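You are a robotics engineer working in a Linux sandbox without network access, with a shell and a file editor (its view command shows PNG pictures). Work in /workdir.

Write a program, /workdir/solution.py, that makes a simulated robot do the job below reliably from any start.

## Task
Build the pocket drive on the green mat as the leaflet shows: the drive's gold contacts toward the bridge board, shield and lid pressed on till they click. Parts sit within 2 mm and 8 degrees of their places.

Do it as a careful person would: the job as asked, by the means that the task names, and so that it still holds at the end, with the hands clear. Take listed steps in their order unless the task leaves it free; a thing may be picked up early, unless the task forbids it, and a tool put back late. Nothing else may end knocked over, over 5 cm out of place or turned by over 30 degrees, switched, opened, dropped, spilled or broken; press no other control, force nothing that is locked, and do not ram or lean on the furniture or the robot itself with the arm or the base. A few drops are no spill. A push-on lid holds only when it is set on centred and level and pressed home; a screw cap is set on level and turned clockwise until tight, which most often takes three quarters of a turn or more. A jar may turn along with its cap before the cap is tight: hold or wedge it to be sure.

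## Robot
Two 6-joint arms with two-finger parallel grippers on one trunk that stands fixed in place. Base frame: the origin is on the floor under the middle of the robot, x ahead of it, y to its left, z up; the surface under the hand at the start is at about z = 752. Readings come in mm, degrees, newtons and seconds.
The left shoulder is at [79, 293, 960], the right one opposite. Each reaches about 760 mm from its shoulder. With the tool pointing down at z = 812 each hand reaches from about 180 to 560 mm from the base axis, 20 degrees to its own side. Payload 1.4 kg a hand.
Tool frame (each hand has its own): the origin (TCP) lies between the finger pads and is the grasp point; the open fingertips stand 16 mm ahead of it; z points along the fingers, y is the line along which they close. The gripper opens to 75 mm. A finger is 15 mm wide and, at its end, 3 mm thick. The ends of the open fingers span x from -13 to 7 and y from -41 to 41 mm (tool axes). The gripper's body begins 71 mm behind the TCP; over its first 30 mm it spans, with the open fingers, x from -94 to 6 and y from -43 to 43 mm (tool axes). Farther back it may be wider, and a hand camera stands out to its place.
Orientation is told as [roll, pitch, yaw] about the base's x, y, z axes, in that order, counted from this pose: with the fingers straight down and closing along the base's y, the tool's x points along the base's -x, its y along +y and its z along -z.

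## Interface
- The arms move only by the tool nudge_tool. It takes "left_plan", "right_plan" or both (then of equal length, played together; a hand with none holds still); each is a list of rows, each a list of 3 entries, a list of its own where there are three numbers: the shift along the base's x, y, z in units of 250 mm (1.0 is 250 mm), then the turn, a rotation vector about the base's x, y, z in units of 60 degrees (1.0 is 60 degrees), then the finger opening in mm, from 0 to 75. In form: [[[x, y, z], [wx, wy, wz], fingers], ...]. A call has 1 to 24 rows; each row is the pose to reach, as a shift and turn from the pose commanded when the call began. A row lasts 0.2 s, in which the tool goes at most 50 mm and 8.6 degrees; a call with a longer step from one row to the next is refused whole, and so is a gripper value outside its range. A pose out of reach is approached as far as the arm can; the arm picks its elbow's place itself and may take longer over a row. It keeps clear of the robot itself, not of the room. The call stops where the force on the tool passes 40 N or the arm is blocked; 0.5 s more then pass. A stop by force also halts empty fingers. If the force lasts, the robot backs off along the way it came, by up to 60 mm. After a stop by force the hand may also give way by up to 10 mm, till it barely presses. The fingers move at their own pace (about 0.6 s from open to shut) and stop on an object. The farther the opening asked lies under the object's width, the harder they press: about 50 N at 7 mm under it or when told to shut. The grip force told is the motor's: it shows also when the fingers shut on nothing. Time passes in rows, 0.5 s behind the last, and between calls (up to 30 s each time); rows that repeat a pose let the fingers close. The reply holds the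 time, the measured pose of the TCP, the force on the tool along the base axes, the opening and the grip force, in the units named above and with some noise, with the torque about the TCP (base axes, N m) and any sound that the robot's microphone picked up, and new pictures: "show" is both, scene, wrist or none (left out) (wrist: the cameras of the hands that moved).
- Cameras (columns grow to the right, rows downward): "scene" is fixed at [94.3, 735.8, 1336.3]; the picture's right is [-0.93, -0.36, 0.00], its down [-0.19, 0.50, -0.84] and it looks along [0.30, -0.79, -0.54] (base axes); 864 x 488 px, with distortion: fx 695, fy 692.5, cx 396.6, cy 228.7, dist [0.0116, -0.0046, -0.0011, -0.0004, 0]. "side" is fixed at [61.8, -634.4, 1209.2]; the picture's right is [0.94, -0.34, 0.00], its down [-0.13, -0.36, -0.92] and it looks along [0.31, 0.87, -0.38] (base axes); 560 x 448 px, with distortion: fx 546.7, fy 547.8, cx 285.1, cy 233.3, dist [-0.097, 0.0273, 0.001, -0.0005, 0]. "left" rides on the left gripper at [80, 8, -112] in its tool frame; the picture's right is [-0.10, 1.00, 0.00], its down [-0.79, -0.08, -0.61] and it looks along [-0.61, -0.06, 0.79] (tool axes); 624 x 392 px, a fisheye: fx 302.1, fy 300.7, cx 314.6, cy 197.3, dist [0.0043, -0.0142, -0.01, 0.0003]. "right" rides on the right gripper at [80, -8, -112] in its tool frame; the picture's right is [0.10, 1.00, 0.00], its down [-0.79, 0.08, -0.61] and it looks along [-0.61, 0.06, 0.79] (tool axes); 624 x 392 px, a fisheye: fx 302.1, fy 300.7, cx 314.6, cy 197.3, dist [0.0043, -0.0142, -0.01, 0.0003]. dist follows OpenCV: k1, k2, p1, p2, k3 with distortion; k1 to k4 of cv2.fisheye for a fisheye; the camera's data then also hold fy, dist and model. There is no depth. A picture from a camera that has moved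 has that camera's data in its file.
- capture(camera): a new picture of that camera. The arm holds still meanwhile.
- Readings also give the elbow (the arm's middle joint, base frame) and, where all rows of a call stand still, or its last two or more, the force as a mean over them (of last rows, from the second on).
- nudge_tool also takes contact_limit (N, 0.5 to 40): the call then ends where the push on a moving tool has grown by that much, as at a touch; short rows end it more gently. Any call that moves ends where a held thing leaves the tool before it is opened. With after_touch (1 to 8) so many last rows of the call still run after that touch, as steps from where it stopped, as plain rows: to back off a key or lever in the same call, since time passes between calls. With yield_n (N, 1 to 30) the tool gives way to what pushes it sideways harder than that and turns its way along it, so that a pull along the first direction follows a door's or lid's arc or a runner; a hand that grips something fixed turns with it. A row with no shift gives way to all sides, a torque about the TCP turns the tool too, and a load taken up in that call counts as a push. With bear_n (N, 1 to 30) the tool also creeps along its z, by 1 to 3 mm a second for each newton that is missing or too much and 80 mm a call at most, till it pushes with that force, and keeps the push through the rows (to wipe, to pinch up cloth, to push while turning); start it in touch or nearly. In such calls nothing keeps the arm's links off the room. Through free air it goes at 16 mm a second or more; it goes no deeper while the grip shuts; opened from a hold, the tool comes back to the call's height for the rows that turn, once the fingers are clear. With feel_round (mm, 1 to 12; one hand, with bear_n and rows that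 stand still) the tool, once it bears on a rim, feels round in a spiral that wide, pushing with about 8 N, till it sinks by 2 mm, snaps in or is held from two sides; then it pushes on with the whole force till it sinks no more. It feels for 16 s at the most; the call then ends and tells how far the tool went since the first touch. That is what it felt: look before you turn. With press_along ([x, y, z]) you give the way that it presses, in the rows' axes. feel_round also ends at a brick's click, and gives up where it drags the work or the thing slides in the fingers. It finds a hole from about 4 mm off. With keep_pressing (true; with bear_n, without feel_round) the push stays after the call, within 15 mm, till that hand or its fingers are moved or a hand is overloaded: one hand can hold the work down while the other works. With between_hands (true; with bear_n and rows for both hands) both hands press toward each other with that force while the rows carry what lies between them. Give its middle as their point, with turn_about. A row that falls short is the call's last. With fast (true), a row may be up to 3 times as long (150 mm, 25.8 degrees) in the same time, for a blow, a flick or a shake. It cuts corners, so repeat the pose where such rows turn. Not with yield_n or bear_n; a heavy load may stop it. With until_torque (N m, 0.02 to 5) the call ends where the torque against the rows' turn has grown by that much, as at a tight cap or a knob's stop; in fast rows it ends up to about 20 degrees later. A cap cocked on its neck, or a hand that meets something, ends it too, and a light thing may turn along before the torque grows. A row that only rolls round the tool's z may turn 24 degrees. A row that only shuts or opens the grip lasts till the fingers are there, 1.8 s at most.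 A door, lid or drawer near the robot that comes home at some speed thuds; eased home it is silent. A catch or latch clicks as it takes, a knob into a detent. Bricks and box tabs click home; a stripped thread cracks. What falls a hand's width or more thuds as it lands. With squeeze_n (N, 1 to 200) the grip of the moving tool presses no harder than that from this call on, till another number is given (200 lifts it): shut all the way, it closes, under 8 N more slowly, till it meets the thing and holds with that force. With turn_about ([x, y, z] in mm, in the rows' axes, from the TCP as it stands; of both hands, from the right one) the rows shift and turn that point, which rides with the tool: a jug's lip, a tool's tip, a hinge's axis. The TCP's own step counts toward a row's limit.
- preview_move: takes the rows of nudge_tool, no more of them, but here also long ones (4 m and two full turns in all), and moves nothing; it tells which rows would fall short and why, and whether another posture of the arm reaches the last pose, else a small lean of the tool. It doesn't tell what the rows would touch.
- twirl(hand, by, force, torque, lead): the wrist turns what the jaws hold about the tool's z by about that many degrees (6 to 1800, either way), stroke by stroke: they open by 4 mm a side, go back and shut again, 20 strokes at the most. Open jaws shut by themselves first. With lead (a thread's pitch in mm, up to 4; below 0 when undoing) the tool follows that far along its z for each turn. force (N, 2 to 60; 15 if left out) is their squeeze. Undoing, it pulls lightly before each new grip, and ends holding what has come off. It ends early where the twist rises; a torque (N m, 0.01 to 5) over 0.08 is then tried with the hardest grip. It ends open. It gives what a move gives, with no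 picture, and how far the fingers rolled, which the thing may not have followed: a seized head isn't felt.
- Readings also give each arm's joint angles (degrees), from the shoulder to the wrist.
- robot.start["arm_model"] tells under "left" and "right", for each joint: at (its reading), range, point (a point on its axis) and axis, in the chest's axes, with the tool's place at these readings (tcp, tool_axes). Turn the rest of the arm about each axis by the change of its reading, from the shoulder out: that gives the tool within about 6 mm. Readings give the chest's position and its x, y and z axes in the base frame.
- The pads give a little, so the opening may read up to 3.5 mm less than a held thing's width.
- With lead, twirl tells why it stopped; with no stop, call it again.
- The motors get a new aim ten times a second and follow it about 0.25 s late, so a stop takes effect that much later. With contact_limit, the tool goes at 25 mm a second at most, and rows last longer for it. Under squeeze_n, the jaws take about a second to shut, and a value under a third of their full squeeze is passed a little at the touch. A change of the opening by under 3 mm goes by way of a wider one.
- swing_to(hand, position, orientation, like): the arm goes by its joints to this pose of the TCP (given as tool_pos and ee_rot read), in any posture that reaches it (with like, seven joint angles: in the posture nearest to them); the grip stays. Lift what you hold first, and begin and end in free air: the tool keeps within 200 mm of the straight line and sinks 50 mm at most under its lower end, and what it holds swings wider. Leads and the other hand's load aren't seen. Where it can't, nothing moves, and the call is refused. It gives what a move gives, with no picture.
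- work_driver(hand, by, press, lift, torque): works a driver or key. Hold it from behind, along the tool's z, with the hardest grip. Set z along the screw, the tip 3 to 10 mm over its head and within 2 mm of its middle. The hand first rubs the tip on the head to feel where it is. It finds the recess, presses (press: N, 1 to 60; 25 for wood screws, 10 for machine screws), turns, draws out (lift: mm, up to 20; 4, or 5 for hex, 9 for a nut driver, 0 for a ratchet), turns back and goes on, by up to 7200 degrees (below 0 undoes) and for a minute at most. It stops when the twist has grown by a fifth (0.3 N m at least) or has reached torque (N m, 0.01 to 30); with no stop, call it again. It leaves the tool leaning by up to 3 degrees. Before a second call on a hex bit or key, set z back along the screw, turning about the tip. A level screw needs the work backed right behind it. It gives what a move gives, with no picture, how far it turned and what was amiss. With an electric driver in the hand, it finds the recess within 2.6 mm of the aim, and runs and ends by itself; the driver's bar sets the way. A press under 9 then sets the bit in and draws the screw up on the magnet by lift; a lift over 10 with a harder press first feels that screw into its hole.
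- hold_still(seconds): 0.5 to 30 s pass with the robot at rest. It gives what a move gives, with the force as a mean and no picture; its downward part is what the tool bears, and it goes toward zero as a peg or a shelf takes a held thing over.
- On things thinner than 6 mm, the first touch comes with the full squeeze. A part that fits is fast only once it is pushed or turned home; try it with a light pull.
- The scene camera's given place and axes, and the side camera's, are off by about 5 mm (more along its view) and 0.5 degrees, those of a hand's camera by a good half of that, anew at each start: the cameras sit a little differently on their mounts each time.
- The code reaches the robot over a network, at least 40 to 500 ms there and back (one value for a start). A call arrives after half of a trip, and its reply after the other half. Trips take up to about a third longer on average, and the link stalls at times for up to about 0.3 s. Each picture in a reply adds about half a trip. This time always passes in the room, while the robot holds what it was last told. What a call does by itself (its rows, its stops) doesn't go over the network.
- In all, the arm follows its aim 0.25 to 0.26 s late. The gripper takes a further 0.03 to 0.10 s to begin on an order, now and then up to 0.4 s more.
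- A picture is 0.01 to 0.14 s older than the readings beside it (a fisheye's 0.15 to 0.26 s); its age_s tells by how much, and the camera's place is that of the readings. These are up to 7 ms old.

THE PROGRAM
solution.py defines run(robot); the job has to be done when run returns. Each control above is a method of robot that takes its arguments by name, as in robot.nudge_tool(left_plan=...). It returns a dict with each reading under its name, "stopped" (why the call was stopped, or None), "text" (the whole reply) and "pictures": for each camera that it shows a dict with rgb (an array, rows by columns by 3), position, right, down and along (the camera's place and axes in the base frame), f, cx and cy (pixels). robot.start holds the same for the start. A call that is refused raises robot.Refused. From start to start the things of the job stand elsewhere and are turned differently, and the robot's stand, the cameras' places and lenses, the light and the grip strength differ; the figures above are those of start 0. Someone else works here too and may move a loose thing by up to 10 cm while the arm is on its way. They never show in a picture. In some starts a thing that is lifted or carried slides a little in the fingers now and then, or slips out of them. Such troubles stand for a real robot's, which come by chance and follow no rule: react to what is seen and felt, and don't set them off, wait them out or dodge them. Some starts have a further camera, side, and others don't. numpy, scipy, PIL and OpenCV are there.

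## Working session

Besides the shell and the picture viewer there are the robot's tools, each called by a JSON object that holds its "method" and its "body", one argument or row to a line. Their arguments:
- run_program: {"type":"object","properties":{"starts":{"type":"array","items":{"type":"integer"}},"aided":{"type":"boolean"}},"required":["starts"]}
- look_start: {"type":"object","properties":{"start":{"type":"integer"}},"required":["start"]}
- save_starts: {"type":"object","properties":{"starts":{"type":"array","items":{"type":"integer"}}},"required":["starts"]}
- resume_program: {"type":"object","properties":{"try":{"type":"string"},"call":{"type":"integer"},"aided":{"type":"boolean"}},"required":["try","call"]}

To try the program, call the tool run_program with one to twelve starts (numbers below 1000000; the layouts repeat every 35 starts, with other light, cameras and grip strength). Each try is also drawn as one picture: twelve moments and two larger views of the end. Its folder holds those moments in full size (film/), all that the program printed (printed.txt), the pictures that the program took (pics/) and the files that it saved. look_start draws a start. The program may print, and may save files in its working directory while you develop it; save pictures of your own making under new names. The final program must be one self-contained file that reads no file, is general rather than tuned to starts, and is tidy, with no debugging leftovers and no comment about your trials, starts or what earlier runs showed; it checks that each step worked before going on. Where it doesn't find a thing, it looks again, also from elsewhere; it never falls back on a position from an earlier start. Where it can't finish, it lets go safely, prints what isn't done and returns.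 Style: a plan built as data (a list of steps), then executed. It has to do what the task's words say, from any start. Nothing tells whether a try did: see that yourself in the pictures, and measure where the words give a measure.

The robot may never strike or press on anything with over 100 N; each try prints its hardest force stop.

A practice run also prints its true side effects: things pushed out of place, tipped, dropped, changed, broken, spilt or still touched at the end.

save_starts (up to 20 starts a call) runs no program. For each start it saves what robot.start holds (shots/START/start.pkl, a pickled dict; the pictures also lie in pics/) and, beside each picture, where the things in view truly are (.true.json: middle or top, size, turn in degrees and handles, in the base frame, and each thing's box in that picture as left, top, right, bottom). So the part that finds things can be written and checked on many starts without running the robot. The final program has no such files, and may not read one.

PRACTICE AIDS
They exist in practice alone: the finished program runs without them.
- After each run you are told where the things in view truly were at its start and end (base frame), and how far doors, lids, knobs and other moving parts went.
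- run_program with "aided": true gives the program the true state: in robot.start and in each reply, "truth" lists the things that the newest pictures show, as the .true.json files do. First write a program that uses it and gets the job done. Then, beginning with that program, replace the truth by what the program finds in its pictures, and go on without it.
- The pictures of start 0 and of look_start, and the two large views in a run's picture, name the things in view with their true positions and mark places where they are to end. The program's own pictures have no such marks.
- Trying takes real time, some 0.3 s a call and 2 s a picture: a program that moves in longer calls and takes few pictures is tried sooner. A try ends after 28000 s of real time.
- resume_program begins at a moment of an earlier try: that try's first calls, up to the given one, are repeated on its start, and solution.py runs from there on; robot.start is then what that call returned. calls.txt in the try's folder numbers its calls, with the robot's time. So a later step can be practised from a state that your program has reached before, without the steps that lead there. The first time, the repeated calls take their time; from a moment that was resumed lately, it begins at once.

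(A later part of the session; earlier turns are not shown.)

{"method": "run_program", "body": {
  "starts": [51,60,47,43,52,56,62,45],
  "aided": true
}}

```text
start 51: the program ran to its end; ended at 555 s after 170 calls; force stops 0; side effects: none; picture: runs/026_start51/film.png
truly, at the start (base frame, mm): lower case half middle [551.0, -83.0, 758.0], turned -47.0 degrees; blue corner bumper middle [439.0, -45.0, 758.0], turned -137.0 degrees; blue corner bumper middle [351.0, -12.0, 758.0], turned 62.0 degrees; blue corner bumper middle [422.0, -232.0, 758.0], turned -22.0 degrees; blue corner bumper middle [478.0, -230.0, 758.0], turned -91.0 degrees; green bridge board middle [501.0, 94.0, 770.0], turned -96.0 degrees; small bare drive middle [571.0, 88.0, 770.0], turned -96.0 degrees; brass chip shield middle [452.0, 100.0, 769.0], turned -96.0 degrees; ribbed case lid middle [423.0, -128.0, 758.0], turned -86.0 degrees; donor board middle [365.0, -385.0, 770.0], turned -90.0 degrees; board rest middle [365.0, -385.0, 759.0], turned -90.0 degrees; silver magnet yoke middle [375.0, 378.0, 771.0], turned -90.0 degrees; white air filter middle [350.0, 500.0, 760.0], turned -100.0 degrees; blue magnet yoke middle [375.0, 336.0, 769.0], turned -90.0 degrees; parts board middle [375.0, 320.0, 764.0], turned -90.0 degrees; head stack middle [375.0, 273.0, 773.0], turned -90.0 degrees
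truly, at the end (base frame, mm): lower case half middle [347.0, 75.0, 758.0], turned 149.0 degrees; blue corner bumper middle [338.0, 108.0, 761.0], turned 59.0 degrees; blue corner bumper middle [374.0, 32.0, 761.0], turned -121.0 degrees; blue corner bumper middle [398.0, 71.0, 761.0], turned -31.0 degrees; blue corner bumper middle [314.0, 68.0, 761.0], turned 149.0 degrees; green bridge board middle [309.0, 97.0, 761.0], turned 149.0 degrees; small bare drive middle [356.0, 70.0, 762.0], turned 149.0 degrees; brass chip shield middle [306.0, 90.0, 761.0], turned 59.0 degrees; ribbed case lid middle [347.0, 75.0, 764.0], turned 149.0 degrees; donor board middle [365.0, -385.0, 770.0], turned -90.0 degrees; silver magnet yoke middle [375.0, 378.0, 771.0], turned -90.0 degrees; blue magnet yoke middle [375.0, 336.0, 769.0], turned -90.0 degrees; board rest middle [365.0, -385.0, 759.0], turned -90.0 degrees; parts board middle [375.0, 320.0, 764.0], turned -90.0 degrees; head stack middle [375.0, 273.0, 773.0], turned -90.0 degrees; brass thumb screw middle [340.0, -530.0, 773.0], turned -90.0 degrees
The pocket drive is built.

start 60: the program ran to its end; ended at 647 s after 212 calls; force stops 0; side effects: none; picture: runs/026_start60/film.png
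truly, at the start (base frame, mm): lower case half middle [493.0, -21.0, 758.0], turned -67.0 degrees; blue corner bumper middle [395.0, -100.0, 758.0], turned -15.0 degrees; blue corner bumper middle [378.0, 240.0, 758.0], turned 116.0 degrees; blue corner bumper middle [343.0, 31.0, 758.0], turned -26.0 degrees; blue corner bumper middle [379.0, 120.0, 758.0], turned 74.0 degrees; green bridge board middle [513.0, 204.0, 770.0], turned -103.0 degrees; small bare drive middle [581.0, 189.0, 770.0], turned -103.0 degrees; brass chip shield middle [464.0, 215.0, 769.0], turned -103.0 degrees; ribbed case lid middle [535.0, -136.0, 758.0], turned -174.0 degrees; brass thumb screw middle [340.0, -430.0, 773.0], turned -90.0 degrees; screw rest middle [340.0, -430.0, 759.0], turned -90.0 degrees; silver magnet yoke middle [375.0, 478.0, 771.0], turned -90.0 degrees; blue magnet yoke middle [375.0, 436.0, 769.0], turned -90.0 degrees; parts board middle [375.0, 420.0, 764.0], turned -90.0 degrees; head stack middle [375.0, 373.0, 773.0], turned -90.0 degrees; donor board middle [365.0, -285.0, 770.0], turned -90.0 degrees
truly, at the end (base frame, mm): lower case half middle [417.0, 31.0, 758.0], turned -60.0 degrees; blue corner bumper middle [374.0, 60.0, 761.0], turned 120.0 degrees; blue corner bumper middle [409.0, -1.0, 761.0], turned -150.0 degrees; blue corner bumper middle [414.0, 83.0, 761.0], turned 30.0 degrees; blue corner bumper middle [450.0, 22.0, 761.0], turned -60.0 degrees; green bridge board middle [439.0, -6.0, 761.0], turned -60.0 degrees; small bare drive middle [411.0, 41.0, 762.0], turned -60.0 degrees; brass chip shield middle [445.0, -2.0, 761.0], turned -151.0 degrees; ribbed case lid middle [417.0, 31.0, 764.0], turned -60.0 degrees; brass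 thumb screw middle [340.0, -430.0, 773.0], turned -90.0 degrees; head stack middle [375.0, 373.0, 773.0], turned -90.0 degrees; blue magnet yoke middle [375.0, 436.0, 769.0], turned -90.0 degrees; screw rest middle [340.0, -430.0, 759.0], turned -90.0 degrees; parts board middle [375.0, 420.0, 764.0], turned -90.0 degrees; donor board middle [365.0, -285.0, 770.0], turned -90.0 degrees; silver magnet yoke middle [375.0, 478.0, 771.0], turned -90.0 degrees
drive between the bumpers, contacts toward the board: the drive is not where it was
The pocket drive is built.

start 47: the program ran to its end; ended at 1669 s after 371 calls; force stops 0; side effects: none; picture: runs/026_start47/film.png
truly, at the start (base frame, mm): lower case half middle [423.0, -46.0, 758.0], turned -150.0 degrees; blue corner bumper middle [341.0, 287.0, 758.0], turned 69.0 degrees; blue corner bumper middle [391.0, 312.0, 758.0], turned 163.0 degrees; blue corner bumper middle [342.0, 171.0, 758.0], turned -42.0 degrees; blue corner bumper middle [626.0, 45.0, 758.0], turned -4.0 degrees; green bridge board middle [468.0, 198.0, 770.0], turned -79.0 degrees; small bare drive middle [537.0, 212.0, 770.0], turned -79.0 degrees; brass chip shield middle [419.0, 190.0, 769.0], turned -79.0 degrees; ribbed case lid middle [625.0, -63.0, 758.0], turned -129.0 degrees; donor board middle [415.0, -235.0, 770.0], turned -90.0 degrees; board rest middle [415.0, -235.0, 759.0], turned -90.0 degrees; parts board middle [487.0, 203.0, 761.0], turned -79.0 degrees; head stack middle [425.0, 423.0, 773.0], turned -90.0 degrees; brass thumb screw middle [390.0, -380.0, 773.0], turned -90.0 degrees; screw rest middle [390.0, -380.0, 759.0], turned -90.0 degrees; parts board middle [425.0, 470.0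, 764.0], turned -90.0 degrees
truly, at the end (base frame, mm): lower case half middle [414.0, 44.0, 758.0], turned 61.0 degrees; blue corner bumper middle [405.0, 76.0, 761.0], turned 62.0 degrees; blue corner bumper middle [372.0, 15.0, 761.0], turned 151.0 degrees; blue corner bumper middle [412.0, -8.0, 761.0], turned -119.0 degrees; blue corner bumper middle [446.0, 54.0, 761.0], turned -29.0 degrees; green bridge board middle [434.0, 82.0, 761.0], turned 61.0 degrees; small bare drive middle [536.0, 212.0, 770.0], turned -80.0 degrees; brass chip shield middle [427.0, 85.0, 761.0], turned -29.0 degrees; ribbed case lid middle [640.0, -15.0, 758.0], turned -128.0 degrees; brass thumb screw middle [390.0, -380.0, 773.0], turned -90.0 degrees; screw rest middle [390.0, -380.0, 759.0], turned -90.0 degrees; head stack middle [425.0, 423.0, 773.0], turned -90.0 degrees; blue magnet yoke middle [425.0, 486.0, 769.0], turned -90.0 degrees; parts board middle [425.0, 470.0, 764.0], turned -90.0 degrees; donor board middle [415.0, -235.0, 770.0], turned -90.0 degrees; silver magnet yoke middle [425.0, 528.0, 771.0], turned -90.0 degrees
bridge board onto its pins: the bridge board is not where it was
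bumper 3 into its pocket: the bumper is not where it was
drive between the bumpers, contacts toward the board: the drive is not where it was
drive between the bumpers, contacts toward the board: the drive is not where it was
stand up parts that fell or sit askew: the drive was not found
drive between the bumpers, contacts toward the board: the drive is not where it was
drive between the bumpers, contacts toward the board: the drive is not where it was
drive between the bumpers, contacts toward the board: the drive is not where it was
drive between the bumpers, contacts toward the board: the drive is not where it was
drive between the bumpers, contacts toward the board: the drive is not where it was
drive between the bumpers, contacts toward the board: the drive is not where it was
stand up parts that fell or sit askew: the drive was not found
Not done: stand up parts that fell or sit askew; bring the case within reach; bridge board onto its pins; check the bridge board; shield over the chip; press the shield till it clicks; bumper 1 into its pocket; bumper 2 into its pocket; bumper 3 into its pocket; bumper 4 into its pocket; check the bumpers; drive between the bumpers, contacts toward the board; check the drive; lid on; press the lid till it clicks

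start 43: the program ran to its end; ended at 925 s after 287 calls; force stops 0; side effects: none; picture: runs/026_start43/film.png
truly, at the start (base frame, mm): lower case half middle [381.0, 95.0, 758.0], turned -93.0 degrees; blue corner bumper middle [517.0, -119.0, 758.0], turned -127.0 degrees; blue corner bumper middle [485.0, -42.0, 758.0], turned -162.0 degrees; blue corner bumper middle [503.0, -194.0, 758.0], turned 21.0 degrees; blue corner bumper middle [384.0, -29.0, 758.0], turned -141.0 degrees; green bridge board middle [519.0, 70.0, 770.0], turned -101.0 degrees; small bare drive middle [587.0, 57.0, 770.0], turned -101.0 degrees; brass chip shield middle [470.0, 81.0, 769.0], turned -101.0 degrees; ribbed case lid middle [601.0, -88.0, 758.0], turned -70.0 degrees; head stack middle [425.0, 273.0, 773.0], turned -90.0 degrees; donor board middle [415.0, -385.0, 770.0], turned -90.0 degrees; board rest middle [415.0, -385.0, 759.0], turned -90.0 degrees; parts board middle [538.0, 67.0, 761.0], turned -101.0 degrees; parts board middle [425.0, 320.0, 764.0], turned -90.0 degrees; blue magnet yoke middle [425.0, 336.0, 769.0], turned -90.0 degrees; silver magnet yoke middle [425.0, 378.0, 771.0], turned -90.0 degrees
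truly, at the end (base frame, mm): lower case half middle [381.0, 95.0, 758.0], turned -93.0 degrees; blue corner bumper middle [361.0, 142.0, 761.0], turned 87.0 degrees; blue corner bumper middle [407.0, 140.0, 761.0], turned -3.0 degrees; blue corner bumper middle [357.0, 72.0, 761.0], turned 177.0 degrees; blue corner bumper middle [403.0, 69.0, 761.0], turned -93.0 degrees; green bridge board middle [379.0, 52.0, 761.0], turned -93.0 degrees; small bare drive middle [382.0, 106.0, 762.0], turned -93.0 degrees; brass chip shield middle [387.0, 52.0, 761.0], turned 176.0 degrees; ribbed case lid middle [601.0, -88.0, 758.0], turned -70.0 degrees; donor board middle [415.0, -385.0, 770.0], turned -90.0 degrees; silver magnet yoke middle [425.0, 378.0, 771.0], turned -90.0 degrees; blue magnet yoke middle [425.0, 336.0, 769.0], turned -90.0 degrees; board rest middle [415.0, -385.0, 759.0], turned -90.0 degrees; parts board middle [425.0, 320.0, 764.0], turned -90.0 degrees; head stack middle [425.0, 273.0, 773.0], turned -90.0 degrees; white air filter middle [400.0, 500.0, 760.0], turned -100.0 degrees
lid on: no way was found to move the lid
lid on: no way was found to move the lid
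lid on: no way was found to move the lid
lid on: no way was found to move the lid
lid on: no way was found to move the lid
lid on: no way was found to move the lid
lid on: no way was found to move the lid
lid on: no way was found to move the lid
lid on: no way was found to move the lid
lid on: no way was found to move the lid
lid on: no way was found to move the lid
lid on: no way was found to move the lid
lid on: no way was found to move the lid
lid on: no way was found to move the lid
lid on: no way was found to move the lid
lid on: no way was found to move the lid
lid on: no way was found to move the lid
lid on: no way was found to move the lid
Not done: lid on; press the lid till it clicks

start 52: the program ran to its end; ended at 579 s after 201 calls; force stops 0; side effects: none; picture: runs/026_start52/film.png
truly, at the start (base frame, mm): lower case half middle [586.0, -15.0, 758.0], turned 100.0 degrees; blue corner bumper middle [368.0, 194.0, 758.0], turned 72.0 degrees; blue corner bumper middle [511.0, -73.0, 758.0], turned 24.0 degrees; blue corner bumper middle [431.0, 187.0, 758.0], turned -129.0 degrees; blue corner bumper middle [428.0, 65.0, 758.0], turned 83.0 degrees; green bridge board middle [538.0, 132.0, 770.0], turned -90.0 degrees; small bare drive middle [608.0, 132.0, 770.0], turned -90.0 degrees; brass chip shield middle [488.0, 133.0, 769.0], turned -90.0 degrees; ribbed case lid middle [433.0, -111.0, 758.0], turned -87.0 degrees; donor board middle [415.0, -335.0, 770.0], turned -90.0 degrees; board rest middle [415.0, -335.0, 759.0], turned -90.0 degrees; head stack middle [425.0, 323.0, 773.0], turned -90.0 degrees; parts board middle [425.0, 370.0, 764.0], turned -90.0 degrees; blue magnet yoke middle [425.0, 386.0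, 769.0], turned -90.0 degrees; parts board middle [558.0, 132.0, 761.0], turned -90.0 degrees; silver magnet yoke middle [425.0, 428.0, 771.0], turned -90.0 degrees
truly, at the end (base frame, mm): lower case half middle [393.0, 0.0, 758.0], turned 180.0 degrees; blue corner bumper middle [368.0, 23.0, 761.0], turned 90.0 degrees; blue corner bumper middle [438.0, -24.0, 761.0], turned -91.0 degrees; blue corner bumper middle [368.0, -23.0, 761.0], turned 179.0 degrees; blue corner bumper middle [439.0, 23.0, 761.0], turned 0.0 degrees; green bridge board middle [350.0, 0.0, 761.0], turned 179.0 degrees; small bare drive middle [403.0, 0.0, 762.0], turned 180.0 degrees; brass chip shield middle [350.0, -8.0, 761.0], turned -91.0 degrees; ribbed case lid middle [393.0, 0.0, 764.0], turned 179.0 degrees; donor board middle [415.0, -335.0, 770.0], turned -90.0 degrees; brass thumb screw middle [390.0, -480.0, 773.0], turned -90.0 degrees; blue magnet yoke middle [425.0, 386.0, 769.0], turned -90.0 degrees; head stack middle [425.0, 323.0, 773.0], turned -90.0 degrees; silver magnet yoke middle [425.0, 428.0, 771.0], turned -90.0 degrees; board rest middle [415.0, -335.0, 759.0], turned -90.0 degrees; parts board middle [425.0, 370.0, 764.0], turned -90.0 degrees
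bridge board onto its pins: the bridge board is not where it was
The pocket drive is built.

start 56: the program ran to its end; ended at 514 s after 167 calls; force stops 0; side effects: none; picture: runs/026_start56/film.png
truly, at the start (base frame, mm): lower case half middle [615.0, 129.0, 758.0], turned 86.0 degrees; blue corner bumper middle [462.0, -18.0, 758.0], turned 169.0 degrees; blue corner bumper middle [525.0, 103.0, 758.0], turned 177.0 degrees; blue corner bumper middle [413.0, -38.0, 758.0], turned -174.0 degrees; blue corner bumper middle [467.0, 83.0, 758.0], turned -170.0 degrees; green bridge board middle [557.0, 263.0, 770.0], turned -94.0 degrees; small bare drive middle [627.0, 260.0, 770.0], turned -94.0 degrees; brass chip shield middle [507.0, 267.0, 769.0], turned -94.0 degrees; ribbed case lid middle [535.0, -120.0, 758.0], turned 45.0 degrees; brass thumb screw middle [390.0, -380.0, 773.0], turned -90.0 degrees; screw rest middle [390.0, -380.0, 759.0], turned -90.0 degrees; blue magnet yoke middle [425.0, 486.0, 769.0], turned -90.0 degrees; silver magnet yoke middle [425.0, 528.0, 771.0], turned -90.0 degrees; head stack middle [425.0, 423.0, 773.0], turned -90.0 degrees; parts board middle [425.0, 470.0, 764.0], turned -90.0 degrees; white air filter middle [400.0, 650.0, 760.0], turned -100.0 degrees
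truly, at the end (base frame, mm): lower case half middle [394.0, 48.0, 758.0], turned -30.0 degrees; blue corner bumper middle [427.0, 56.0, 761.0], turned -29.0 degrees; blue corner bumper middle [366.0, 91.0, 761.0], turned 61.0 degrees; blue corner bumper middle [404.0, 16.0, 761.0], turned -120.0 degrees; blue corner bumper middle [343.0, 51.0, 761.0], turned 150.0 degrees; green bridge board middle [431.0, 27.0, 761.0], turned -30.0 degrees; small bare drive middle [385.0, 53.0, 762.0], turned -30.0 degrees; brass chip shield middle [435.0, 34.0, 761.0], turned -121.0 degrees; ribbed case lid middle [394.0, 48.0, 764.0], turned -30.0 degrees; brass thumb screw middle [390.0, -380.0, 773.0], turned -90.0 degrees; screw rest middle [390.0, -380.0, 759.0], turned -90.0 degrees; head stack middle [425.0, 423.0, 773.0], turned -90.0 degrees; blue magnet yoke middle [425.0, 486.0, 769.0], turned -90.0 degrees; parts board middle [425.0, 470.0, 764.0], turned -90.0 degrees; donor board middle [415.0, -235.0, 770.0], turned -90.0 degrees; silver magnet yoke middle [425.0, 528.0, 771.0], turned -90.0 degrees
The pocket drive is built.

start 62: the program ran to its end; ended at 793 s after 253 calls; force stops 0; side effects: none; picture: runs/026_start62/film.png
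truly, at the start (base frame, mm): lower case half middle [396.0, 23.0, 758.0], turned 78.0 degrees; blue corner bumper middle [540.0, -246.0, 758.0], turned 148.0 degrees; blue corner bumper middle [557.0, -207.0, 758.0], turned -124.0 degrees; blue corner bumper middle [513.0, -118.0, 758.0], turned 117.0 degrees; blue corner bumper middle [457.0, -146.0, 758.0], turned -115.0 degrees; green bridge board middle [558.0, -2.0, 770.0], turned -61.0 degrees; small bare drive middle [619.0, 33.0, 770.0], turned -61.0 degrees; brass chip shield middle [514.0, -25.0, 769.0], turned -61.0 degrees; ribbed case lid middle [466.0, -245.0, 758.0], turned 105.0 degrees; white air filter middle [400.0, 450.0, 760.0], turned -100.0 degrees; silver magnet yoke middle [425.0, 328.0, 771.0], turned -90.0 degrees; blue magnet yoke middle [425.0, 286.0, 769.0], turned -90.0 degrees; parts board middle [425.0, 270.0, 764.0], turned -90.0 degrees; head stack middle [425.0, 223.0, 773.0], turned -90.0 degrees; donor board middle [415.0, -435.0, 770.0], turned -90.0 degrees; board rest middle [415.0, -435.0, 759.0], turned -90.0 degrees
truly, at the end (base frame, mm): lower case half middle [384.0, 29.0, 758.0], turned 68.0 degrees; blue corner bumper middle [372.0, 60.0, 761.0], turned 68.0 degrees; blue corner bumper middle [415.0, 43.0, 761.0], turned -22.0 degrees; blue corner bumper middle [346.0, -5.0, 761.0], turned 158.0 degrees; blue corner bumper middle [388.0, -22.0, 761.0], turned -112.0 degrees; green bridge board middle [400.0, 68.0, 761.0], turned 68.0 degrees; small bare drive middle [380.0, 19.0, 762.0], turned 68.0 degrees; brass chip shield middle [393.0, 71.0, 761.0], turned -22.0 degrees; ribbed case lid middle [384.0, 29.0, 764.0], turned 68.0 degrees; donor board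 middle [415.0, -435.0, 770.0], turned -90.0 degrees; white air filter middle [400.0, 450.0, 760.0], turned -100.0 degrees; silver magnet yoke middle [425.0, 328.0, 771.0], turned -90.0 degrees; board rest middle [415.0, -435.0, 759.0], turned -90.0 degrees; blue magnet yoke middle [425.0, 286.0, 769.0], turned -90.0 degrees; parts board middle [425.0, 270.0, 764.0], turned -90.0 degrees; head stack middle [425.0, 223.0, 773.0], turned -90.0 degrees
bridge board onto its pins: the bridge board is not where it was
drive between the bumpers, contacts toward the board: the drive does not sit in the fingers as it should
The pocket drive is built.

start 45: the program ran to its end; ended at 590 s after 186 calls; force stops 0; side effects: none; picture: runs/026_start45/film.png
truly, at the start (base frame, mm): lower case half middle [563.0, -23.0, 758.0], turned 74.0 degrees; blue corner bumper middle [286.0, -142.0, 758.0], turned 82.0 degrees; blue corner bumper middle [504.0, -150.0, 758.0], turned 11.0 degrees; blue corner bumper middle [402.0, -226.0, 758.0], turned -5.0 degrees; blue corner bumper middle [576.0, -170.0, 758.0], turned 136.0 degrees; green bridge board middle [365.0, 56.0, 770.0], turned -81.0 degrees; small bare drive middle [434.0, 68.0, 770.0], turned -81.0 degrees; brass chip shield middle [315.0, 49.0, 769.0], turned -81.0 degrees; ribbed case lid middle [401.0, -132.0, 758.0], turned -47.0 degrees; parts board middle [384.0, 60.0, 761.0], turned -81.0 degrees; head stack middle [375.0, 273.0, 773.0], turned -90.0 degrees; parts board middle [375.0, 320.0, 764.0], turned -90.0 degrees; blue magnet yoke middle [375.0, 336.0, 769.0], turned -90.0 degrees; donor board middle [365.0, -385.0, 770.0], turned -90.0 degrees; board rest middle [365.0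, -385.0, 759.0], turned -90.0 degrees; silver magnet yoke middle [375.0, 378.0, 771.0], turned -90.0 degrees
truly, at the end (base frame, mm): lower case half middle [482.0, -249.0, 758.0], turned 0.0 degrees; blue corner bumper middle [436.0, -272.0, 761.0], turned 179.0 degrees; blue corner bumper middle [436.0, -226.0, 761.0], turned 90.0 degrees; blue corner bumper middle [506.0, -226.0, 761.0], turned 0.0 degrees; blue corner bumper middle [507.0, -272.0, 761.0], turned -90.0 degrees; green bridge board middle [525.0, -249.0, 761.0], turned 0.0 degrees; small bare drive middle [471.0, -249.0, 762.0], turned 0.0 degrees; brass chip shield middle [525.0, -241.0, 761.0], turned -89.0 degrees; ribbed case lid middle [482.0, -249.0, 764.0], turned 0.0 degrees; donor board middle [365.0, -385.0, 770.0], turned -90.0 degrees; silver magnet yoke middle [375.0, 378.0, 771.0], turned -90.0 degrees; blue magnet yoke middle [375.0, 336.0, 769.0], turned -90.0 degrees; board rest middle [365.0, -385.0, 759.0], turned -90.0 degrees; parts board middle [375.0, 320.0, 764.0], turned -90.0 degrees; head stack middle [375.0, 273.0, 773.0], turned -90.0 degrees; white air filter middle [350.0, 500.0, 760.0], turned -100.0 degrees
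bridge board onto its pins: the bridge board is not where it was
The pocket drive is built.
```

```bash
cd /workdir; ls; wc -l src/*.py; ls runs | tail -12
```

```text
build.sh
dev
pics
runs
shots
solution.py
src
src_v1
src_v2
src_v3
src_v4
start0
view
    77 src/a_geom.py
    55 src/a_trace.py
   332 src/b_vision.py
   278 src/c_parts.py
   307 src/d_arm.py
   555 src/e_world.py
   319 src/f_plan.py
   609 src/g_job.py
  2532 total
025_start0
025_start14
025_start2
025_start24
026_start43
026_start45
026_start47
026_start51
026_start52
026_start56
026_start60
026_start62
```

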